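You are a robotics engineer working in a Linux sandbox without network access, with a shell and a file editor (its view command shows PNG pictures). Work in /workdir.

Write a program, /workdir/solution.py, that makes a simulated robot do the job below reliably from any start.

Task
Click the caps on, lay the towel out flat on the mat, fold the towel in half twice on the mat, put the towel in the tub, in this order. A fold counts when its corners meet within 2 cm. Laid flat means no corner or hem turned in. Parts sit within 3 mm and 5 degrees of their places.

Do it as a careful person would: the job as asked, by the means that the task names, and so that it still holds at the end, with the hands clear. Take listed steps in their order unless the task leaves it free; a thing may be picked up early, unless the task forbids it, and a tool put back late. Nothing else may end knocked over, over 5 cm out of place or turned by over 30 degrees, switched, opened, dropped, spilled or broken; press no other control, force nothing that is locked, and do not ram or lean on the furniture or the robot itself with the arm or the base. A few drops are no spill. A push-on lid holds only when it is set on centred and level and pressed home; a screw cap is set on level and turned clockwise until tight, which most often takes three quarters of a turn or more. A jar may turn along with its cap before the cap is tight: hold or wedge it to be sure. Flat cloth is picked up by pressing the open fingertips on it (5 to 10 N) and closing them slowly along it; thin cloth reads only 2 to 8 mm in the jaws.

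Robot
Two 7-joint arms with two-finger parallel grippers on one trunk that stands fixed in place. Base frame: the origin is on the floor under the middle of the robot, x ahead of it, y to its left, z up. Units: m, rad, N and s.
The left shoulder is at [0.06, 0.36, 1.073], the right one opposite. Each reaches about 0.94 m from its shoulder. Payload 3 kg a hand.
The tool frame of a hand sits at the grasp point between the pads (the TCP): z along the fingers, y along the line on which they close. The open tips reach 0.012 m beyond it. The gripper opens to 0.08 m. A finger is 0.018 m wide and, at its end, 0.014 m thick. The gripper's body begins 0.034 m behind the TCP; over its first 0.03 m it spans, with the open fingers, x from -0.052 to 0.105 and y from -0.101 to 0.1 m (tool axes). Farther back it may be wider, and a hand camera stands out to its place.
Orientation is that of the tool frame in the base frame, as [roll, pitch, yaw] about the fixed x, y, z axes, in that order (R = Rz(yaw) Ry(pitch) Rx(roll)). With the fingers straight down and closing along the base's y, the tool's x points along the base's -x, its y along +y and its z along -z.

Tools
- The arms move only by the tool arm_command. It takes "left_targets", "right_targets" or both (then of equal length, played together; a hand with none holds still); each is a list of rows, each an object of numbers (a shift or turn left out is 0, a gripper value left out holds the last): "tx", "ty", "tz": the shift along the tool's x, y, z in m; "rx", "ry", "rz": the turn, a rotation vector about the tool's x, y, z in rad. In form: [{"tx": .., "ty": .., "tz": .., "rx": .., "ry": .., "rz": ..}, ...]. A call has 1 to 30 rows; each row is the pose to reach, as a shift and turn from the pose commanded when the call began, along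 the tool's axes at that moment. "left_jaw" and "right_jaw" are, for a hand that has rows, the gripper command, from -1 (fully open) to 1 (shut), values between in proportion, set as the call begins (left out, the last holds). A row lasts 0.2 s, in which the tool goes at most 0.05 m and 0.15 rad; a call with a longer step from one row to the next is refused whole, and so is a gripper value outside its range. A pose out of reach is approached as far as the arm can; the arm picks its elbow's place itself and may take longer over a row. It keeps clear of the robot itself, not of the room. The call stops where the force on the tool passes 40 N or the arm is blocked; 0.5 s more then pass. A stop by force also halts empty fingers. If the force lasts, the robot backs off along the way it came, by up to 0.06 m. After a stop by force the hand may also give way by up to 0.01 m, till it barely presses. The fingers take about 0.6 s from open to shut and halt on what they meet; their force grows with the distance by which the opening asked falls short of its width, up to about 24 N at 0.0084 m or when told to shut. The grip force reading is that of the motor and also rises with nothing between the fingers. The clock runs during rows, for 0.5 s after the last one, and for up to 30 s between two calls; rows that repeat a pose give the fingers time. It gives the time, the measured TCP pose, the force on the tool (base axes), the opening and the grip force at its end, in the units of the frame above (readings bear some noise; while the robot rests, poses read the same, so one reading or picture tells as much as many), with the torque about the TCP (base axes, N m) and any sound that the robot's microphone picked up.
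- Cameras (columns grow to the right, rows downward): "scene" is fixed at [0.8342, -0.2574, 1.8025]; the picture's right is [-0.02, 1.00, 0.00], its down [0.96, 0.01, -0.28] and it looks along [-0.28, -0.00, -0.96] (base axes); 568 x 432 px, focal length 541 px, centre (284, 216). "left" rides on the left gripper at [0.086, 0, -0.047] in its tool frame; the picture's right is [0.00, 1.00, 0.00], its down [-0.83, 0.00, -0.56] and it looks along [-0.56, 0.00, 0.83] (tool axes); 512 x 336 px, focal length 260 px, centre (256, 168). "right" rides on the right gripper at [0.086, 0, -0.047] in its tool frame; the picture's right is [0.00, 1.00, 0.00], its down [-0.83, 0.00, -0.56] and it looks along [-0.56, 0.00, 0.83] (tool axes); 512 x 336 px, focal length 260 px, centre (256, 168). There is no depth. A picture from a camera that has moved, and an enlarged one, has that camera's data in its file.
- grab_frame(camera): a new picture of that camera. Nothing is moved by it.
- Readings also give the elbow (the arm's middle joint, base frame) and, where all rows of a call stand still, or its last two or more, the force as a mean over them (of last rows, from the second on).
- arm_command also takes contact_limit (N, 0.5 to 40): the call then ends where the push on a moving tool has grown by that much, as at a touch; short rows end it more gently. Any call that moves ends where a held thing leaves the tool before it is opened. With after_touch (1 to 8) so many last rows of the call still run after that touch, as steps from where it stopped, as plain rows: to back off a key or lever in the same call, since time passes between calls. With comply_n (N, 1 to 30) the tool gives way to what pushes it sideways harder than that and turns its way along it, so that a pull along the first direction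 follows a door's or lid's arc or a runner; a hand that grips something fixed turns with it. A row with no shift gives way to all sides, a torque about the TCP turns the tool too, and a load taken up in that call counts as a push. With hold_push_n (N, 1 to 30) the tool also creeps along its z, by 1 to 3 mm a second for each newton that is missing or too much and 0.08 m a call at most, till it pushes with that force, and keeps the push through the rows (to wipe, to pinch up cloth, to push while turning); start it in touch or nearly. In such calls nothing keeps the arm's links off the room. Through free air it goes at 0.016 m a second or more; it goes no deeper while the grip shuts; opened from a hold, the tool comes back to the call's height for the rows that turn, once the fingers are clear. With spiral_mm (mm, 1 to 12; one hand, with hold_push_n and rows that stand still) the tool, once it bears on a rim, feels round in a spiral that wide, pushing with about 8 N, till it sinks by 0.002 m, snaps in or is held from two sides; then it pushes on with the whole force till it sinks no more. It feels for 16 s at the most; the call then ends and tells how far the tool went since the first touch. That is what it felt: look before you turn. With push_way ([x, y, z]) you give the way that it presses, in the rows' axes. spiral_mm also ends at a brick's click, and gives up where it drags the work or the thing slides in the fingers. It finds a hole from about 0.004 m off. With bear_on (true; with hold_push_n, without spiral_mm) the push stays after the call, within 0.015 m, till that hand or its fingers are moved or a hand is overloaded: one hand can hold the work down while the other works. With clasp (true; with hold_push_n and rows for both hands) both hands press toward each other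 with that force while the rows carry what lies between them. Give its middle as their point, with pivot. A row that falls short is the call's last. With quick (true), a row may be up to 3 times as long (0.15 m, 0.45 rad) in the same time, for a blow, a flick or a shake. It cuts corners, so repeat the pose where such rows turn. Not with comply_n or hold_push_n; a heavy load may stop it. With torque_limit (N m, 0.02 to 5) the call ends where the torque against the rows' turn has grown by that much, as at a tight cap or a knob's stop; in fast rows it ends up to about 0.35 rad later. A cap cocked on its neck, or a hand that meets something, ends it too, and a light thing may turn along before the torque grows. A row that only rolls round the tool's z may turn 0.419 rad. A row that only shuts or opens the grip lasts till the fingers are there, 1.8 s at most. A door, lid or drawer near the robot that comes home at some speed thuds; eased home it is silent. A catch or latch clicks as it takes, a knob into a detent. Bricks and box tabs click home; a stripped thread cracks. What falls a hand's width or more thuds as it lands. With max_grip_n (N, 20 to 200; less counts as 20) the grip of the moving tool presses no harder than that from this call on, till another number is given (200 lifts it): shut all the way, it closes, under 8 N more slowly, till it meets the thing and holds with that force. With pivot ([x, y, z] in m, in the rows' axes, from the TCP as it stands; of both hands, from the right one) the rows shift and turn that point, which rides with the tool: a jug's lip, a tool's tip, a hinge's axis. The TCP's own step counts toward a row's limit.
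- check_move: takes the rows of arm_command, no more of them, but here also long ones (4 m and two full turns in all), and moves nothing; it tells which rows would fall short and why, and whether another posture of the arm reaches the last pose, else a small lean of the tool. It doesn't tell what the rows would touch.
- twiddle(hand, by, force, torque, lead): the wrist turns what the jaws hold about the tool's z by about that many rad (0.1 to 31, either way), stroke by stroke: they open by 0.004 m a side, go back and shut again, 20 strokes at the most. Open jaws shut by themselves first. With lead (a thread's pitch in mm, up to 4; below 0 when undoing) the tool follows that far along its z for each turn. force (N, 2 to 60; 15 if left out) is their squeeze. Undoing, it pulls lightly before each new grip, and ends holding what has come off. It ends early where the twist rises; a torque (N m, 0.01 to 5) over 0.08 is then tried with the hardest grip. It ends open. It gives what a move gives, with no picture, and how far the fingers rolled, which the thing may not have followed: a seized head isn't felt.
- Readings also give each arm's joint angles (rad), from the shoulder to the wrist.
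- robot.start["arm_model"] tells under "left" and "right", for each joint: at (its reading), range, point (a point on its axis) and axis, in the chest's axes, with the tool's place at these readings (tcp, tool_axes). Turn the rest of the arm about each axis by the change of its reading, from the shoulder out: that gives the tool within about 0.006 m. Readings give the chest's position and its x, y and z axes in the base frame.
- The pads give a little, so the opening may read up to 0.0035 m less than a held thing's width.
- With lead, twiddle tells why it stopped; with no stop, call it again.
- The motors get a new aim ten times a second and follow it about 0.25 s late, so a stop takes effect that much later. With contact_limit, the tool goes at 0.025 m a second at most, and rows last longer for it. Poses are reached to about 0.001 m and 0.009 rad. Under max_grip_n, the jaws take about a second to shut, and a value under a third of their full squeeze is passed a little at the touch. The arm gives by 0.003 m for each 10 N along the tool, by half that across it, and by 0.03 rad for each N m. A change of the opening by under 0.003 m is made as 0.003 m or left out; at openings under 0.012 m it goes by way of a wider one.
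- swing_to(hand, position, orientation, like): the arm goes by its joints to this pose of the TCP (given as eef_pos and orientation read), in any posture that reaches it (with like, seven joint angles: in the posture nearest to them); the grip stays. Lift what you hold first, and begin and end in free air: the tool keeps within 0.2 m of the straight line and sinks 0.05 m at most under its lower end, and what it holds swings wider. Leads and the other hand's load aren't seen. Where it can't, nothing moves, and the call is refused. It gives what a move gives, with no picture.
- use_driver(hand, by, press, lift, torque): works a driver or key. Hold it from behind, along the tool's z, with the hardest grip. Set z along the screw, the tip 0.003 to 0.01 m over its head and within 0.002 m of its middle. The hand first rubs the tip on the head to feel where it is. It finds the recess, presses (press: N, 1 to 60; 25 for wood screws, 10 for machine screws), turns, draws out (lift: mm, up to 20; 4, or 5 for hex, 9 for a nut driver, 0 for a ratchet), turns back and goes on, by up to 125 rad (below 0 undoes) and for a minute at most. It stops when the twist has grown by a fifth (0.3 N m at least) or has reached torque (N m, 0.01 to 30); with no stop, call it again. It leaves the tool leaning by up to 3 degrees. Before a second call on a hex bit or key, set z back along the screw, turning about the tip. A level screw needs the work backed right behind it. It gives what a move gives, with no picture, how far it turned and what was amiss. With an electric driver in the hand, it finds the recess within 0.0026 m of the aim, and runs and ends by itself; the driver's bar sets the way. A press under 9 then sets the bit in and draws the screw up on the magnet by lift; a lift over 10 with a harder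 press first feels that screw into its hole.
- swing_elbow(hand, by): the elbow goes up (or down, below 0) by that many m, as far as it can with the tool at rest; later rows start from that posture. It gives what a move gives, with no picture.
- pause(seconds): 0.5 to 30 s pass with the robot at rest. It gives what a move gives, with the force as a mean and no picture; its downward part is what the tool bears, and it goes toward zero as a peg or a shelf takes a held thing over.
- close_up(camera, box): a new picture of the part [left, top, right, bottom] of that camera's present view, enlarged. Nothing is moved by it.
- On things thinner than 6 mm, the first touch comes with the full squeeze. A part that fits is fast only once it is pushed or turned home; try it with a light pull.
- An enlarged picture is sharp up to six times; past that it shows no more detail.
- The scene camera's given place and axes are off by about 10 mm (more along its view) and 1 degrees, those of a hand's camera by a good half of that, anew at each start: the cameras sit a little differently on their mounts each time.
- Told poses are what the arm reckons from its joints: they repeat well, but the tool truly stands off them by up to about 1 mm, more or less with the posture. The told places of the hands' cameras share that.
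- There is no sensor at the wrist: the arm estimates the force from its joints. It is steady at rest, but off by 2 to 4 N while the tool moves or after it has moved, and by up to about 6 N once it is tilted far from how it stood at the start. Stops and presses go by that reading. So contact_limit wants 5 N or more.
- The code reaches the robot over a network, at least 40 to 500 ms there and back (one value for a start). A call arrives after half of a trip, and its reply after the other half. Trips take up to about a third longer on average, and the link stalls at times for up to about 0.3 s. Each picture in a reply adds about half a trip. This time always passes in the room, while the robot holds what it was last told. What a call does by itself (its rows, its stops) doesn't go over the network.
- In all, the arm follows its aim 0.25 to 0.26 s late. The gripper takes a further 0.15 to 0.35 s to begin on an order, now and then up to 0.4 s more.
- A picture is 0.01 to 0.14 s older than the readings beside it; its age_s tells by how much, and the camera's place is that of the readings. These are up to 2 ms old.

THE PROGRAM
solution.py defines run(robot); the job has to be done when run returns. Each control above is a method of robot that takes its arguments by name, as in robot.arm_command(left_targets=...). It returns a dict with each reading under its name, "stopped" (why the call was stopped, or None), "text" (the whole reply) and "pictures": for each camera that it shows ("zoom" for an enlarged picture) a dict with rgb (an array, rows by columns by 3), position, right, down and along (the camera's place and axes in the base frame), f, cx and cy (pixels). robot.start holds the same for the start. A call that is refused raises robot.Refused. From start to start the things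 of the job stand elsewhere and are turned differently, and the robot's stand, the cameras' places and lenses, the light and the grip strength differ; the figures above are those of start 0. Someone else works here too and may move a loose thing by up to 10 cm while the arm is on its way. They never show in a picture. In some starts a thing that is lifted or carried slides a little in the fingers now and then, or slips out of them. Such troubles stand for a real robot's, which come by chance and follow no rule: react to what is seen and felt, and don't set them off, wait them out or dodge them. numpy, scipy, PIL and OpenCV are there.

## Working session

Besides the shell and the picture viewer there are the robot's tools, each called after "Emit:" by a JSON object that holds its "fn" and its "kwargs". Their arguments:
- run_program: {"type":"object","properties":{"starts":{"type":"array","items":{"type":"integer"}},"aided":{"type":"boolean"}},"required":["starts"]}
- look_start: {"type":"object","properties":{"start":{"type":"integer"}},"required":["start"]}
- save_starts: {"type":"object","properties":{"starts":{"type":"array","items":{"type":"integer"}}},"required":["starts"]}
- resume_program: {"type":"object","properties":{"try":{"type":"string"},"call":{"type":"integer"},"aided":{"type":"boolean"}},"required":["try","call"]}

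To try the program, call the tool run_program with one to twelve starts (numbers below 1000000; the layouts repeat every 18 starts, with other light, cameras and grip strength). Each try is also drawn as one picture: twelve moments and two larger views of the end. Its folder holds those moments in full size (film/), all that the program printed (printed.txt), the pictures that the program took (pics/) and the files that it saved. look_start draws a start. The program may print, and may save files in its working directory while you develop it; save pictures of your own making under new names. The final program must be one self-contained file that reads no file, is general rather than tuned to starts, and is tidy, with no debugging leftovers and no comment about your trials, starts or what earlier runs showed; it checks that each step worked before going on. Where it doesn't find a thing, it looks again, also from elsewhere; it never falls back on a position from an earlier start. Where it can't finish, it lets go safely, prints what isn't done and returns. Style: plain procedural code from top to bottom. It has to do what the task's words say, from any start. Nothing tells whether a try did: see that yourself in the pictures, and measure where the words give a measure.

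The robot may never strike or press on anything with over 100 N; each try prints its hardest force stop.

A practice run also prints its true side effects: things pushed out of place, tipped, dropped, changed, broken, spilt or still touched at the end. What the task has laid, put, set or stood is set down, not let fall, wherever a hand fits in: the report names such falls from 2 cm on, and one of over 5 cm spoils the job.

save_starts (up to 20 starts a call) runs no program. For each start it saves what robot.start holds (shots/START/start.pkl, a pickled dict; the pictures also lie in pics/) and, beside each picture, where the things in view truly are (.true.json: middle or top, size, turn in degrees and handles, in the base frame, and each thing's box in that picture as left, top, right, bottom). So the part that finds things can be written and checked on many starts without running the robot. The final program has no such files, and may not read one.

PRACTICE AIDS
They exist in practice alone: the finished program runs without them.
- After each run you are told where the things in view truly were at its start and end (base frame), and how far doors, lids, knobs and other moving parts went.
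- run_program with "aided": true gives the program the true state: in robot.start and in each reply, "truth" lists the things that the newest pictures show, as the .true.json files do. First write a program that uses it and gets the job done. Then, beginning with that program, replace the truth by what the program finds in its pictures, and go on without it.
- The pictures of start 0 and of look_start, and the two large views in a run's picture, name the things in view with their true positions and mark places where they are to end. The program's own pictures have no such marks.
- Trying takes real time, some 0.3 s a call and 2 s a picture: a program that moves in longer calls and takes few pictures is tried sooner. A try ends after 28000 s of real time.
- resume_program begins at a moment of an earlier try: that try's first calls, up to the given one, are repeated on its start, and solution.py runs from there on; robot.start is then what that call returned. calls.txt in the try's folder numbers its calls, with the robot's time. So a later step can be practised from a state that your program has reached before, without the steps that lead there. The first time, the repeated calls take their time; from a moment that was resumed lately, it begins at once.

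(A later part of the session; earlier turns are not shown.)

View /workdir/pics/m.png

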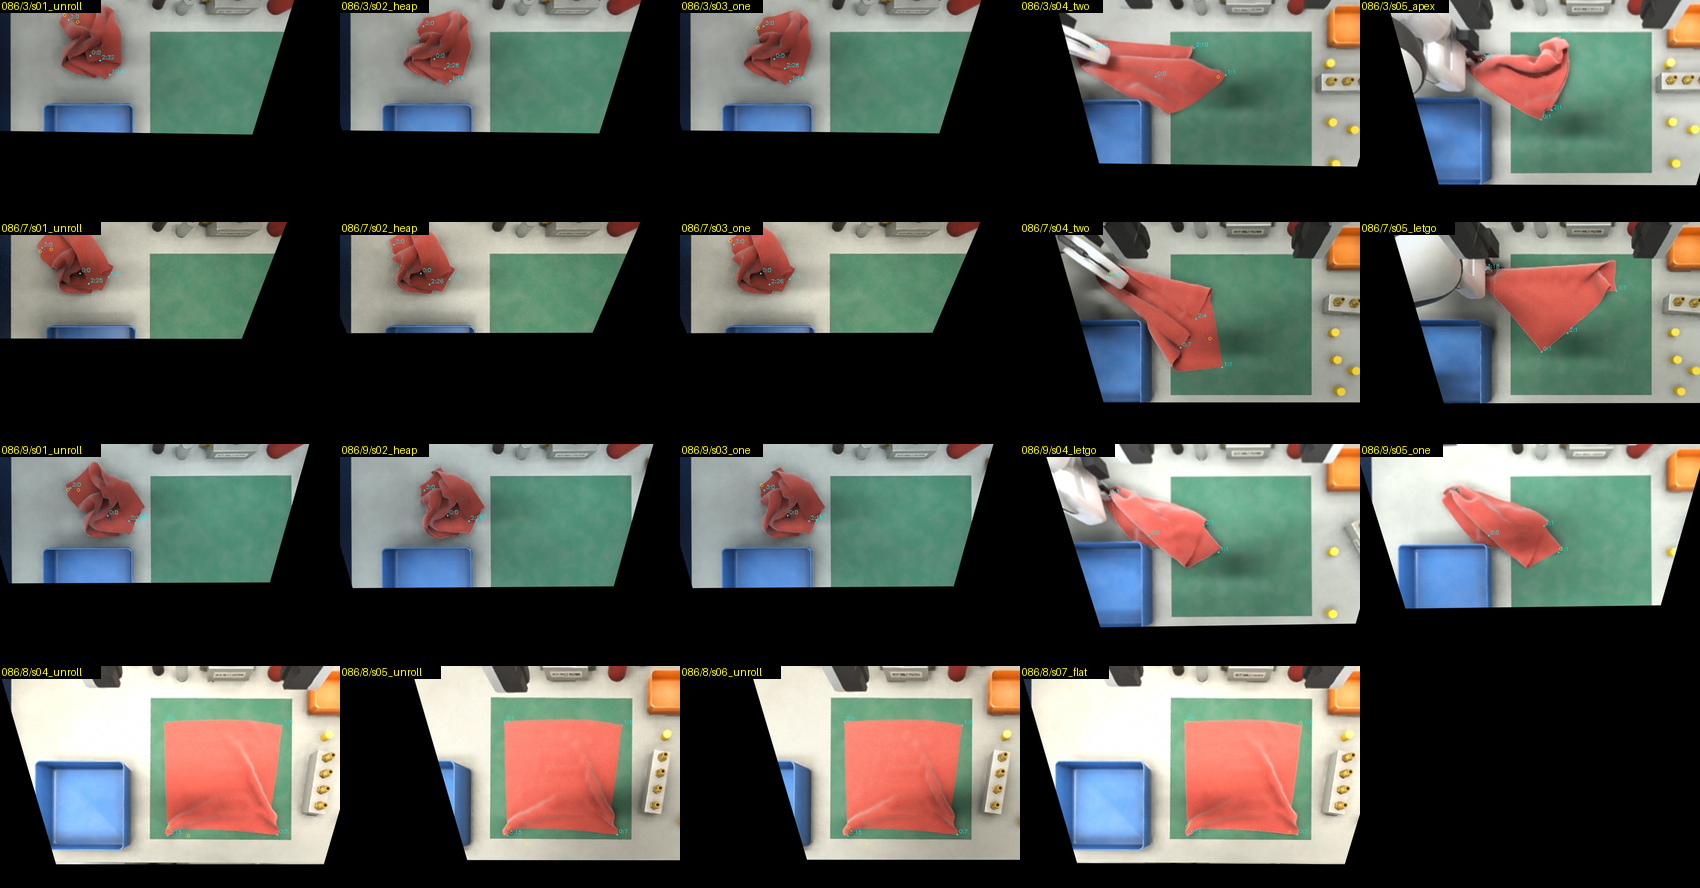

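```bash
cd /workdir && cat src/a_base.py
```

```text
"""Click the port caps on, lay the towel flat on the mat, fold it twice and put it in the tub.

A hand's pose is [x, y, z, yaw, lean_x, lean_y]: the TCP, the turn about the vertical (0: closing
along y, camera on the robot's side) and how far the fingers lean toward +x and +y (rad).
"""
import itertools
from types import SimpleNamespace

import cv2
import numpy as np
from scipy.optimize import least_squares
from scipy.spatial.transform import Rotation

TABLE = 0.74
MAT_TOP = 0.741
MAT_SIDE = 0.36
TIP = 0.012                     # the fingertips reach this far beyond the TCP
SIDES = ("left", "right")
OTHER = {"left": "right", "right": "left"}
INWARD = {"left": -1, "right": 1}
CHEST = np.array([0.0, 0.0, 1.073])
SHOULDER = {side: CHEST + [0.06, -0.36 * INWARD[side], 0.0] for side in SIDES}
FINGERS_DOWN = np.diag([-1.0, 1.0, -1.0])

# The bench around the mat's middle, as boxes (x from, x to, y from, y to, top).
BENCH = np.array([
    [-2.0, 2.0, -1.0, -0.395, 3.0],         # wall
    [-0.35, 1.0, 0.555, 1.5, 0.88],         # side counter
    [-0.15, 0.6, 0.585, 1.5, 0.96],         # things on the counter
    [0.05, 0.6, 0.61, 1.5, 1.22],           # press
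    [0.33, 0.7, -0.21, 0.21, 1.01],         # leaflet
    [0.22, 0.27, -0.165, -0.115, 0.815],    # filter bell
    [0.22, 0.29, -0.09, 0.06, 0.78],        # filter base
    [0.245, 0.265, -0.025, -0.005, 0.867],  # its stem
    [0.22, 0.25, 0.085, 0.115, 0.79],       # new screen
    [0.235, 0.265, 0.145, 0.175, 0.79],     # burnt screen
    [0.26, 0.30, 0.20, 0.24, 0.751],        # screen retainer
    [0.135, 0.225, -0.33, -0.21, 0.77],     # scrap tray
])

W = SimpleNamespace()           # the robot, its last readings and what has been found so far


class Unfinished(Exception):
    """A step could not be done."""


# ---------------------------------------------------------------- geometry

def unit(v):
    v = np.asarray(v, float)
    return v / max(np.linalg.norm(v), 1e-9)


def heading(v):
    return float(np.arctan2(v[1], v[0]))


def toward(angle):
    return np.array([np.cos(angle), np.sin(angle)])


def left_of(v):
    return np.array([-v[1], v[0]])


def wrap(angle, period=2 * np.pi):
    return (angle + period / 2) % period - period / 2


def pose_at(xy, z, yaw=0.0, lean=(0.0, 0.0)):
    return np.array([xy[0], xy[1], z, yaw, lean[0], lean[1]], float)


def raised(pose, by):
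    return pose + [0, 0, by, 0, 0, 0]


def axes_of(pose):
    """The tool's axes at a pose, or at each of several."""
    pose = np.asarray(pose)
    lean = Rotation.from_rotvec(pose[..., [5, 4, 3]] * [1, -1, 0])
    return (lean * Rotation.from_rotvec(pose[..., 3:4] * [0, 0, 1])).as_matrix() @ FINGERS_DOWN


# ---------------------------------------------------------------- room for the arms

def arm_frames(side, joints):
    """For rows of joint angles: a point on each joint's axis, the axes, the TCP and the tool's axes."""
    model = W.robot.start["arm_model"][side]
    turn, shift = np.tile(np.eye(3), (len(joints), 1, 1)), np.tile(CHEST, (len(joints), 1))
    points, axes = [], []
    for angle, point, axis in zip((joints - model["at"]).T, model["point"], model["axis"]):
        points.append(turn @ point + shift)
        axes.append(turn @ axis)
        cross = np.cross(np.eye(3), axis)
        angle = angle[:, None, None]
        turn = turn @ (np.eye(3) + np.sin(angle) * cross + (1 - np.cos(angle)) * (cross @ cross))
        shift = points[-1] - turn @ point
    return (np.stack(points, 1), np.stack(axes, 1), turn @ model["tcp"] + shift,
            turn @ np.transpose(model["tool_axes"]))


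def posture(side, poses, tuck=0.0):
    """Joint angles for poses, with the elbow up and `tuck` m inward, and how far each falls short."""
    poses = np.atleast_2d(poses)
    wanted, limits = axes_of(poses), np.array(W.robot.start["arm_model"][side]["range"])
    out = poses[:, :2] - 0.207 * wanted[:, :2, 2] - SHOULDER[side][:2]
    bearing = np.arctan2(out[:, 1], out[:, 0])
    inward = INWARD[side] * np.c_[-np.sin(bearing), np.cos(bearing), 0 * bearing]
    joints = np.tile([8 * tuck, 0.4, -8 * tuck, 2.0, 0.0, 0.8, 0.0], (len(poses), 1))
    joints[:, 0] += INWARD[side] * bearing
    joints[:, 6] += INWARD[side] * (bearing - poses[:, 3])
    easy = np.diag([0, 0, 0.002, 0, 0.004, 0, 0])
    for _ in range(16):
        points, axes, tcp, tool = arm_frames(side, joints)
        miss = np.c_[poses[:, :3] - tcp, 0.15 * np.cross(tool, wanted, axis=1).sum(2)]
        elbow = np.cross(axes, points[:, 3:4] - points) @ inward[..., None] * (np.arange(7) < 3)[:, None]
        slopes = np.concatenate([np.cross(axes, tcp[:, None] - points), 0.3 * axes, 0.06 * elbow,
                                 np.broadcast_to(easy, (len(poses), 7, 7))], 2)
        errors = np.c_[miss, 0.06 * (tuck - ((points[:, 3] - SHOULDER[side]) * inward).sum(1)), -joints @ easy]
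        change = np.linalg.solve(slopes @ slopes.transpose(0, 2, 1) + 2e-5 * np.eye(7), slopes @ errors[..., None])[..., 0]
        joints = joints + change / np.maximum(1, abs(change).max(1, keepdims=True) / 0.4)
        joints = np.clip(joints, limits[:, 0] + [0.1, 0.1, 0.1, 0.55, 0.1, 0.1, 0.1], limits[:, 1] - 0.06)
    return joints, np.linalg.norm(miss, axis=1)


def followed(side, joints, start, end):
    """The postures that the arm passes on a straight way, and how far it falls short at the end."""
    limits = np.array(W.robot.start["arm_model"][side]["range"])
    steps = 2 + int(np.linalg.norm(end[:3] - start[:3]) / 0.02 + np.linalg.norm(end[3:] - start[3:]) / 0.1)
    poses, path = np.linspace(start, end, steps), []
    for position, wanted in zip(poses[:, :3], axes_of(poses)):
        for _ in range(3):
            points, axes, tcp, tool = (part[0] for part in arm_frames(side, joints[None]))
            miss = np.r_[position - tcp, 0.5 * np.cross(tool, wanted, axis=0).sum(1)]
            free = (joints > limits[:, 0]) & (joints < limits[:, 1])
            slopes = np.c_[np.cross(axes, tcp - points), axes] * np.where(free, 1, 0.1)[:, None]
            change = slopes @ np.linalg.solve(slopes.T @ slopes + 1e-4 * np.eye(6), miss)
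            joints = np.clip(joints + change * np.where(free, 1, 0.1), limits[:, 0], limits[:, 1])
        path.append(joints)
    return np.array(path), float(np.linalg.norm(miss * [1, 1, 1, 0.2, 0.2, 0.2]))


def hand_balls(gap):
    """Balls (x, y, z, radius) in tool axes that cover the hand; the last six are the fingers."""
    balls = [(x, y, z, 0.008) for x in (-0.018, 0.018) for y in np.linspace(-0.093, 0.093, 11)
             for z in (-0.042, -0.09)]
    balls += [(-0.044, y, z, 0.008) for y in (-0.01, 0.01) for z in (-0.046, -0.07)]
    balls += [(0.09, 0, -0.054, 0.02), (0.055, 0, -0.068, 0.012), (0, 0, -0.13, 0.048)]
    balls += [(0, way * (gap / 2 + out), z, 0.009) for way in (-1, 1)
              for out, z in ((0.006, 0.002), (0.008, -0.012), (0.016, -0.027))]
    return np.array(balls)


def arm_balls(side, joints, gap):
    """For rows of joint angles, the centres and radii of balls that cover the links and the hand."""
    points, axes, tcp, tool = arm_frames(side, joints)
    elbow, wrist, forearm, along = points[:, 3], points[:, 5], INWARD[side] * axes[:, 4], tool[..., 2]
    across = -INWARD[side] * np.cross(along, tcp - wrist) / 0.088
    links = [(tcp - 0.207 * along, 0.05), (tcp - 0.257 * along, 0.048), (wrist, 0.06),
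             (wrist + 0.075 * across, 0.055), (wrist - 0.12 * forearm + 0.07 * across, 0.04),
             (wrist - 0.24 * forearm, 0.065), (elbow + 0.065 * axes[:, 3], 0.065),
             (elbow - 0.065 * axes[:, 3], 0.065)]
    hand = hand_balls(gap)
    centres = np.concatenate([np.stack([centre for centre, _ in links], 1),
                              tcp[:, None] + hand[:, :3] @ tool.transpose(0, 2, 1)], 1)
    return centres, np.r_[[radius + 0.01 for _, radius in links], hand[:, 3]]


def box_gap(centres, radii, boxes):
    """For each set of balls, the least distance to boxes that stand up from the floor."""
    p = centres[..., None, :]
    d = np.stack([np.maximum(boxes[:, 0] - p[..., 0], p[..., 0] - boxes[:, 1]),
                  np.maximum(boxes[:, 2] - p[..., 1], p[..., 1] - boxes[:, 3]),
                  p[..., 2] - boxes[:, 4]], -1)
    outside = np.linalg.norm(np.maximum(d, 0), axis=-1) + np.minimum(d.max(-1), 0)
    return (outside - radii[:, None]).min((-1, -2))


def clearance(side, joints, gap=0.0, things=None):
    """For rows of joint angles, the arm's least distance from the bench and the things on it."""
    centres, radii = arm_balls(side, joints, gap)
    gaps = [box_gap(centres - [*W.mat, 0], radii, BENCH), (centres[..., 2] - radii)[:, :-6].min(1) - TABLE + 0.004]
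    for middle, yaw, boxes in W.things.values() if things is None else things:
        turn = Rotation.from_rotvec([0, 0, yaw]).as_matrix()
        gaps.append(box_gap((centres - [*middle, 0]) @ turn, radii, boxes))
    return np.min(gaps, 0)


def room(side, poses, gap=0.0, things=None, tuck=0.0):
    """The clearance at each pose; below zero also where the pose is out of reach."""
    joints, miss = posture(side, poses, tuck)
    return np.where(miss < 0.001, clearance(side, joints, gap, things), -0.01 - miss)


def room_between(joints):
    """The least distance between the two arms, for rows of joint angles ({side: rows})."""
    (a, a_radii), (b, b_radii) = (arm_balls(side, np.atleast_2d(joints[side]), 0.05) for side in SIDES)
    return (np.linalg.norm(a[:, :, None] - b[:, None], axis=-1) - a_radii[:, None] - b_radii).min((1, 2))


def way_room(ways, starts):
    """The least room that the arms have on their ways ({side: poses}) from postures ({side: joints})."""
    paths, space = {side: joints_of(side) for side in SIDES}, 0.012
    for side, way in ways.items():
        path = [starts[side][None]]
        for start, end in zip(way, way[1:]):
            leg, miss = followed(side, path[-1][-1], start, end)
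            path.append(leg[np.linspace(0, len(leg) - 1, 7, dtype=int)[1:]])
            space = min(space, 0.012 - 3 * max(miss - 0.002, 0))
        paths[side] = np.vstack(path)
        space = min(space, clearance(side, paths[side], 0.03).min())
    return min(space, room_between(paths).min())


def within_reach(side, pose):
    """The pose, leaned away from the shoulder or toward it as far as is needed to reach it."""
    distance = np.linalg.norm(pose[:3] - SHOULDER[side])
    if 0.37 < distance < 0.55:
        return pose
    out = unit(pose[:2] - SHOULDER[side][:2]) * (1.2 if distance > 0.5 else -0.5)
    leaned = pose + np.outer(np.linspace(0, 1, 25), [0, 0, 0, 0, *out])
    return leaned[np.maximum(posture(side, leaned)[1], 0.0008).argmin()]


# ---------------------------------------------------------------- motion

def call(control, **arguments):
    reply = getattr(W.robot, control)(**arguments)
    W.now.update(reply)
    W.snaps += "snap" in reply.get("heard", "")
    return reply


def measured(side):
    axes = Rotation.from_euler("xyz", W.now[side + "_orientation"]).as_matrix()
    return np.array(W.now[side + "_eef_pos"]), axes


def joints_of(side):
    return np.array(W.now[side + "_joint angles"])


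def pose_of(side):
    position, axes = measured(side)
    lean = unit(axes[:2, 2]) * np.arccos(np.clip(-axes[2, 2], -1, 1))
    upright = axes_of(pose_at((0, 0), 0, 0, lean)) @ FINGERS_DOWN
    yaw = heading(-(upright.T @ axes)[:, 0])
    guess = heading(position - SHOULDER[side]) - INWARD[side] * joints_of(side)[6]
    return np.array([*position, guess + wrap(yaw - guess), *lean])


def opening(side):
    return W.now[side + "_finger_gap"]


def jaw_value(gap):
    return float(np.clip(1 - gap / 0.04, -1, 1))


def row_to(origin, pose):
    position, axes = origin
    shift = axes.T @ (pose[:3] - position)
    turn = Rotation.from_matrix(axes.T @ axes_of(pose)).as_rotvec()
    return dict(zip(("tx", "ty", "tz", "rx", "ry", "rz"), map(float, (*shift, *turn))))


def move(ways, step=0.045, gaps=None, rest=0, **options):
    """Take hands through their poses together ({side: poses}); returns why it stopped, if it did."""
    ways = {side: np.vstack([pose_of(side), poses]) for side, poses in ways.items()}
    legs = np.diff(np.stack(list(ways.values())), axis=1)
    cost = np.maximum(np.linalg.norm(legs[..., :3], axis=-1) / step,
                      np.linalg.norm(legs[..., 3:], axis=-1) / 0.13).max(0) + 1e-6
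    knots = np.r_[0, np.cumsum(cost)]
    times = np.linspace(0, knots[-1], int(np.ceil(knots[-1])) + 1)[1:]
    times = np.r_[times, [knots[-1]] * rest]
    paths = {side: np.stack([np.interp(times, knots, column) for column in way.T], 1)
             for side, way in ways.items()}
    origins = {side: measured(side) for side in ways}
    options.update({side + "_jaw": jaw_value(gap) for side, gap in (gaps or {}).items()})
    for first in range(0, len(times), 30):
        part = {side: path[first:first + 30] for side, path in paths.items()}
        rows = {side + "_targets": [row_to(origins[side], pose) for pose in part[side]] for side in ways}
        stopped = call("arm_command", **rows, **options)["stopped"]
        if stopped:
            return stopped
        origins = {side: (part[side][-1, :3], axes_of(part[side][-1])) for side in ways}
    return None


def stand(sides, rows=1, gap=None, **options):
    """Keep hands where they are for some rows, with a new opening if one is given."""
    for side in sides:
        options[side + "_targets"] = [{"tz": 0.0}] * rows
        if gap is not None:
            options[side + "_jaw"] = jaw_value(gap)
    return call("arm_command", **options)


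def swing(side, pose, joints):
    """Take a hand to a pose by its joints, so that the arm ends in a known posture; if need be, a little further out first."""
    for out in (0.0, 0.04, 0.08):
        aim = within_reach(side, pose + pose_at((out, 0.0), 0.0)) if out else pose
        angles = Rotation.from_matrix(axes_of(aim)).as_euler("xyz")
        try:
            call("swing_to", hand=side, position=aim[:3].tolist(), orientation=angles.tolist(), like=joints.tolist())
        except W.robot.Refused as e:
            say('REFUSED', out, e)
            continue
        if not out:
            return
        break
    move({side: pose})


def travel(side, goal, gap=None, height=0.90, tuck=0.0, above=0.0):
    """Take a hand to a pose, or to a point `above` it, by a way that is clear of the room and the other arm."""
    here, hover, ways = pose_of(side), raised(goal, above), []
    arrived = followed(side, posture(side, goal, tuck)[0][0], goal, hover)[0][-1]
    for lift, inset in ((0, 0), (0, 0.05), (0.03, 0.05), (0.03, 0.1), (0.08, 0.1), (0.15, 0.15)):
        ends, legs, short = [], [], 0.0
        for pose, joints in ((here, joints_of(side)), (hover, arrived)):
            end = pose.copy()
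            if end[2] < height + lift + 0.03 * bool(inset):
                end[:3] = *(end[:2] + inset * unit(W.mat + [-0.05, 0] - end[:2])), max(end[2], height + lift)
                end = within_reach(side, end)
            leg, miss = followed(side, joints, pose, end)
            ends, legs, short = ends + [end], legs + [leg], max(short, miss - 0.002)
        path = np.vstack([legs[0][1:], np.linspace(legs[0][-1], legs[1][-1], 16), legs[1][:0:-1]])
        crossing = slice(len(legs[0]), len(legs[0]) + 14)
        space = min(clearance(side, path[crossing], 0.06).min(), clearance(side, path).min() + 0.012, 0.012,
                    room_between({side: path, OTHER[side]: joints_of(OTHER[side])}).min() + 0.02) - 3 * short
        ways.append((space, ends, legs[1][-1]))
        if space == 0.012:
            break
    space, ends, joints = max(ways, key=lambda way: way[0])
    if space < 0.008: say('tight way', space)
    if np.linalg.norm(ends[0] - here) > 0.005:
        move({side: ends[0]})
    swing(side, ends[1], joints)
    if gap is not None or np.linalg.norm(ends[1] - hover) > 0.001:
        move({side: hover}, gaps=None if gap is None else {side: gap})


def parking(side):
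    """A pose from which the arm hides nothing on the mat and leaves the other arm its room."""
    if side == "left":
        return pose_at((0.38, W.mat[1] + 0.56), 1.08, -np.pi / 2)
    return pose_at((0.44, min(W.mat[1] - 0.22, -0.37)), 1.02)


def holds_cloth(side):
    return 0.0011 < opening(side) < 0.022


def park(*sides):
    """Take hands out of the way, unless they hold the towel."""
    for side in sides:
        if not holds_cloth(side) and np.linalg.norm(pose_of(side)[:3] - parking(side)[:3]) > 0.01:
            travel(side, parking(side))


# ---------------------------------------------------------------- cameras

def colour_cast(rgb):
    """The tint that a camera gives to the grey things which fill most of its view."""
    pixels = cv2.blur(rgb.astype(np.float32), (5, 5))[::4, ::4].reshape(-1, 3)
    pixels = pixels[(pixels.min(1) > 50) & (pixels.max(1) < 245)]
    tints, cast = pixels / pixels.mean(1, keepdims=True), np.ones(3, np.float32)
    for spread in (0.16, 0.08, 0.04):
        grey = abs(tints - cast).max(1) < spread
        if grey.sum() > 100:
            cast = np.median(tints[grey], 0)
    return cast


def corrected(picture, camera, error=None):
    """A picture with its camera's true place, from the error of the mount (turn, shift)."""
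    error = W.error[camera] if error is None else error
    axes = np.stack([picture["right"], picture["down"], picture["along"]], 1)
    return SimpleNamespace(rgb=picture["rgb"], told=picture, camera=camera, f=picture["f"],
                           centre=np.array([picture["cx"], picture["cy"]]) - 0.5,
                           eye=picture["position"] + axes @ error[3:],
                           axes=axes @ cv2.Rodrigues(np.array(error[:3], float))[0])


def look(camera):
    return corrected(call("grab_frame", camera=camera)["pictures"][camera], camera)


def expected_view(side, position, axes):
    """The camera of a hand whose tool is at this position, with these axes."""
    start = W.robot.start
    view = corrected(start["pictures"][side], side)
    turn = axes @ Rotation.from_euler("xyz", start[side + "_orientation"]).as_matrix().T
    view.eye, view.axes = position + turn @ (view.eye - start[side + "_eef_pos"]), turn @ view.axes
    return view


def close_look(camera, points, margin):
    """An enlarged picture of the part of a hand camera's view that holds the points."""
    view = expected_view(camera, *measured(camera))
    pixels, size = project(view, points), np.array(view.rgb.shape[1::-1])
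    low = np.clip(pixels.min(0) - margin, 0, size - 40)
    high = np.clip(pixels.max(0) + margin, low + 40, size)
    reply = call("close_up", camera=camera, box=[int(v) for v in (*low, *high)])
    return corrected(reply["pictures"]["zoom"], camera)


def project(view, points):
    local = (np.asarray(points, float) - view.eye) @ view.axes
    return view.centre + view.f * local[..., :2] / np.maximum(local[..., 2:], 1e-3)


def on_plane(view, pixels, z):
    flat = (np.asarray(pixels, float) - view.centre) / view.f
    rays = np.concatenate([flat, np.ones_like(flat[..., :1])], -1) @ view.axes.T
    return view.eye[:2] + rays[..., :2] * (z - view.eye[2]) / np.minimum(rays[..., 2:], -1e-3)


def from_above(view, image, corner, size, z, cell):
    """An image of the view laid onto the plane at z: rows run along x, columns along y."""
    x, y = np.meshgrid(*(corner[i] + np.arange(0, size[i], cell) for i in (0, 1)), indexing="ij")
    pixels = project(view, np.stack([x, y, np.full_like(x, z)], -1)).astype(np.float32)
    return cv2.remap(image, pixels[..., 0], pixels[..., 1], cv2.INTER_LINEAR)


def channels(view):
    smooth = cv2.GaussianBlur(view.rgb.astype(np.float32), (0, 0), 0.7) / W.cast[view.camera]
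    return smooth[..., 0], smooth[..., 1], smooth[..., 2]


def contours_of(mask, least=0):
    found = cv2.findContours(mask.astype(np.uint8), cv2.RETR_EXTERNAL, cv2.CHAIN_APPROX_NONE)[0]
    return sorted((c[:, 0] for c in found if cv2.contourArea(c) > least), key=cv2.contourArea, reverse=True)


def looking(side, target, yaw, distance, slant):
    """The pose from which the hand's camera sees a point, looking `slant` off the vertical."""
    pose = pose_at(target, 0, yaw, (slant - 0.597) * toward(yaw))
    sight = np.r_[np.sin(slant) * toward(yaw), -np.cos(slant)]
    pose[:3] = np.r_[target[:2], TABLE] - distance * sight - axes_of(pose) @ [0.086, 0, -0.047]
    return within_reach(side, pose)


# ---------------------------------------------------------------- the mat, and the cameras' true places

def greenness(view):
    r, g, b = channels(view)
    return np.where(g > 0.93 * b, (g - r) / (g + r + 10), 0).astype(np.float32)


def rough_mat(views):
    """The middle of the square that holds the most green, or None."""
    corner, cell = np.array([0.1, -1.0]), 0.004
    green = np.max([from_above(view, greenness(view), corner, (1.0, 1.6), MAT_TOP, cell) > 0.16
                    for view in views], 0)
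    cover = cv2.blur(green.astype(np.float32), (int(MAT_SIDE / cell),) * 2, borderType=cv2.BORDER_CONSTANT)
    if cover.max() < 0.4:
        return None
    return corner + cell * np.argwhere(cover > cover.max() - 0.01).mean(0)


def mat_edge(view):
    """Pixels on the outline of the mat."""
    r, g, _ = channels(view)
    excess = (g - r) * cv2.dilate(np.uint8(greenness(view) > 0.16), np.ones((5, 5)))
    plateau = cv2.dilate(cv2.blur(excess, (3, 3)), np.ones((9, 9)))
    outline = contours_of(cv2.resize(excess - 0.5 * plateau, None, fx=2, fy=2) > 0)[0][::6] / 2 - 0.25
    inside = (outline > 2).all(1) & (outline < np.array(view.rgb.shape[1::-1]) - 3).all(1)
    return outline[inside]


def fit_cameras(views):
    """Fit the mat's place, the hand cameras' mounts and the blur of edges to the mat's outline."""
    edges = [(SIDES.index(view.camera), view.told, mat_edge(view)) for view in views]

    def misfit(x):
        parts = [x[2:3] / 0.002, x[3:15] / np.tile([0.02] * 3 + [0.01] * 3, 2) * 0.3]
        for index, told, pixels in edges:
            view = corrected(told, SIDES[index], x[3 + 6 * index:9 + 6 * index])
            points = on_plane(view, pixels, MAT_TOP)
            local = (points - x[:2]) @ np.array([toward(x[2]), left_of(toward(x[2]))]).T
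            distance = np.hypot(np.linalg.norm(points - view.eye[:2], axis=1), view.eye[2] - MAT_TOP)
            parts.append((abs(local).max(1) - MAT_SIDE / 2) * view.f / distance + 100 * x[15])
        return np.concatenate(parts)

    x = np.r_[W.mat, 0, W.error["left"], W.error["right"], 0.005]
    for scale in (10, 3, 1, 0.5):
        x = least_squares(misfit, x, loss="cauchy", f_scale=scale, x_scale=0.01, max_nfev=25).x
    W.mat, W.error["left"], W.error["right"] = x[:2], x[3:9], x[9:15]
    return np.mean(abs(misfit(x)) < 1)


def find_mat():
    views = [corrected(W.robot.start["pictures"][name], name) for name in W.error]
    W.mat = rough_mat(views)
    if W.mat is None:
        move({side: pose_at((0.42, SHOULDER[side][1] * 0.9), 1.12) for side in SIDES})
        W.mat = rough_mat([look(name) for name in W.error])
    if W.mat is None:
        raise Unfinished("the mat was not found")
    sights = {"left": [((-0.05, 0.06), -1.5, 0.40), ((-0.08, 0.08), -0.8, 0.36), ((-0.13, 0.14), 0.3, 0.2)],
              "right": [((-0.05, -0.03), 0.0, 0.42), ((-0.10, 0.02), 1.2, 0.30), ((-0.12, -0.13), -1.2, 0.2)]}
    views = []
    for side in SIDES:
        park(OTHER[side])
        for offset, yaw, distance in sights[side]:
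            travel(side, looking(side, W.mat + offset, yaw, distance, 0.5))
            views.append(look(side))
    if fit_cameras(views) < 0.5:
        raise Unfinished("the mat's outline does not fit the pictures")


def begin(robot):
    W.robot, W.now, W.things, W.twist, W.snaps = robot, dict(robot.start), {}, {}, 0
    W.mat, W.done, W.leading, W.at_tip = None, 0, 0, {}
    W.error = {name: np.zeros(6) for name in ("scene", *SIDES)}
    W.cast = {name: colour_cast(robot.start["pictures"][name]["rgb"]) for name in W.error}
```

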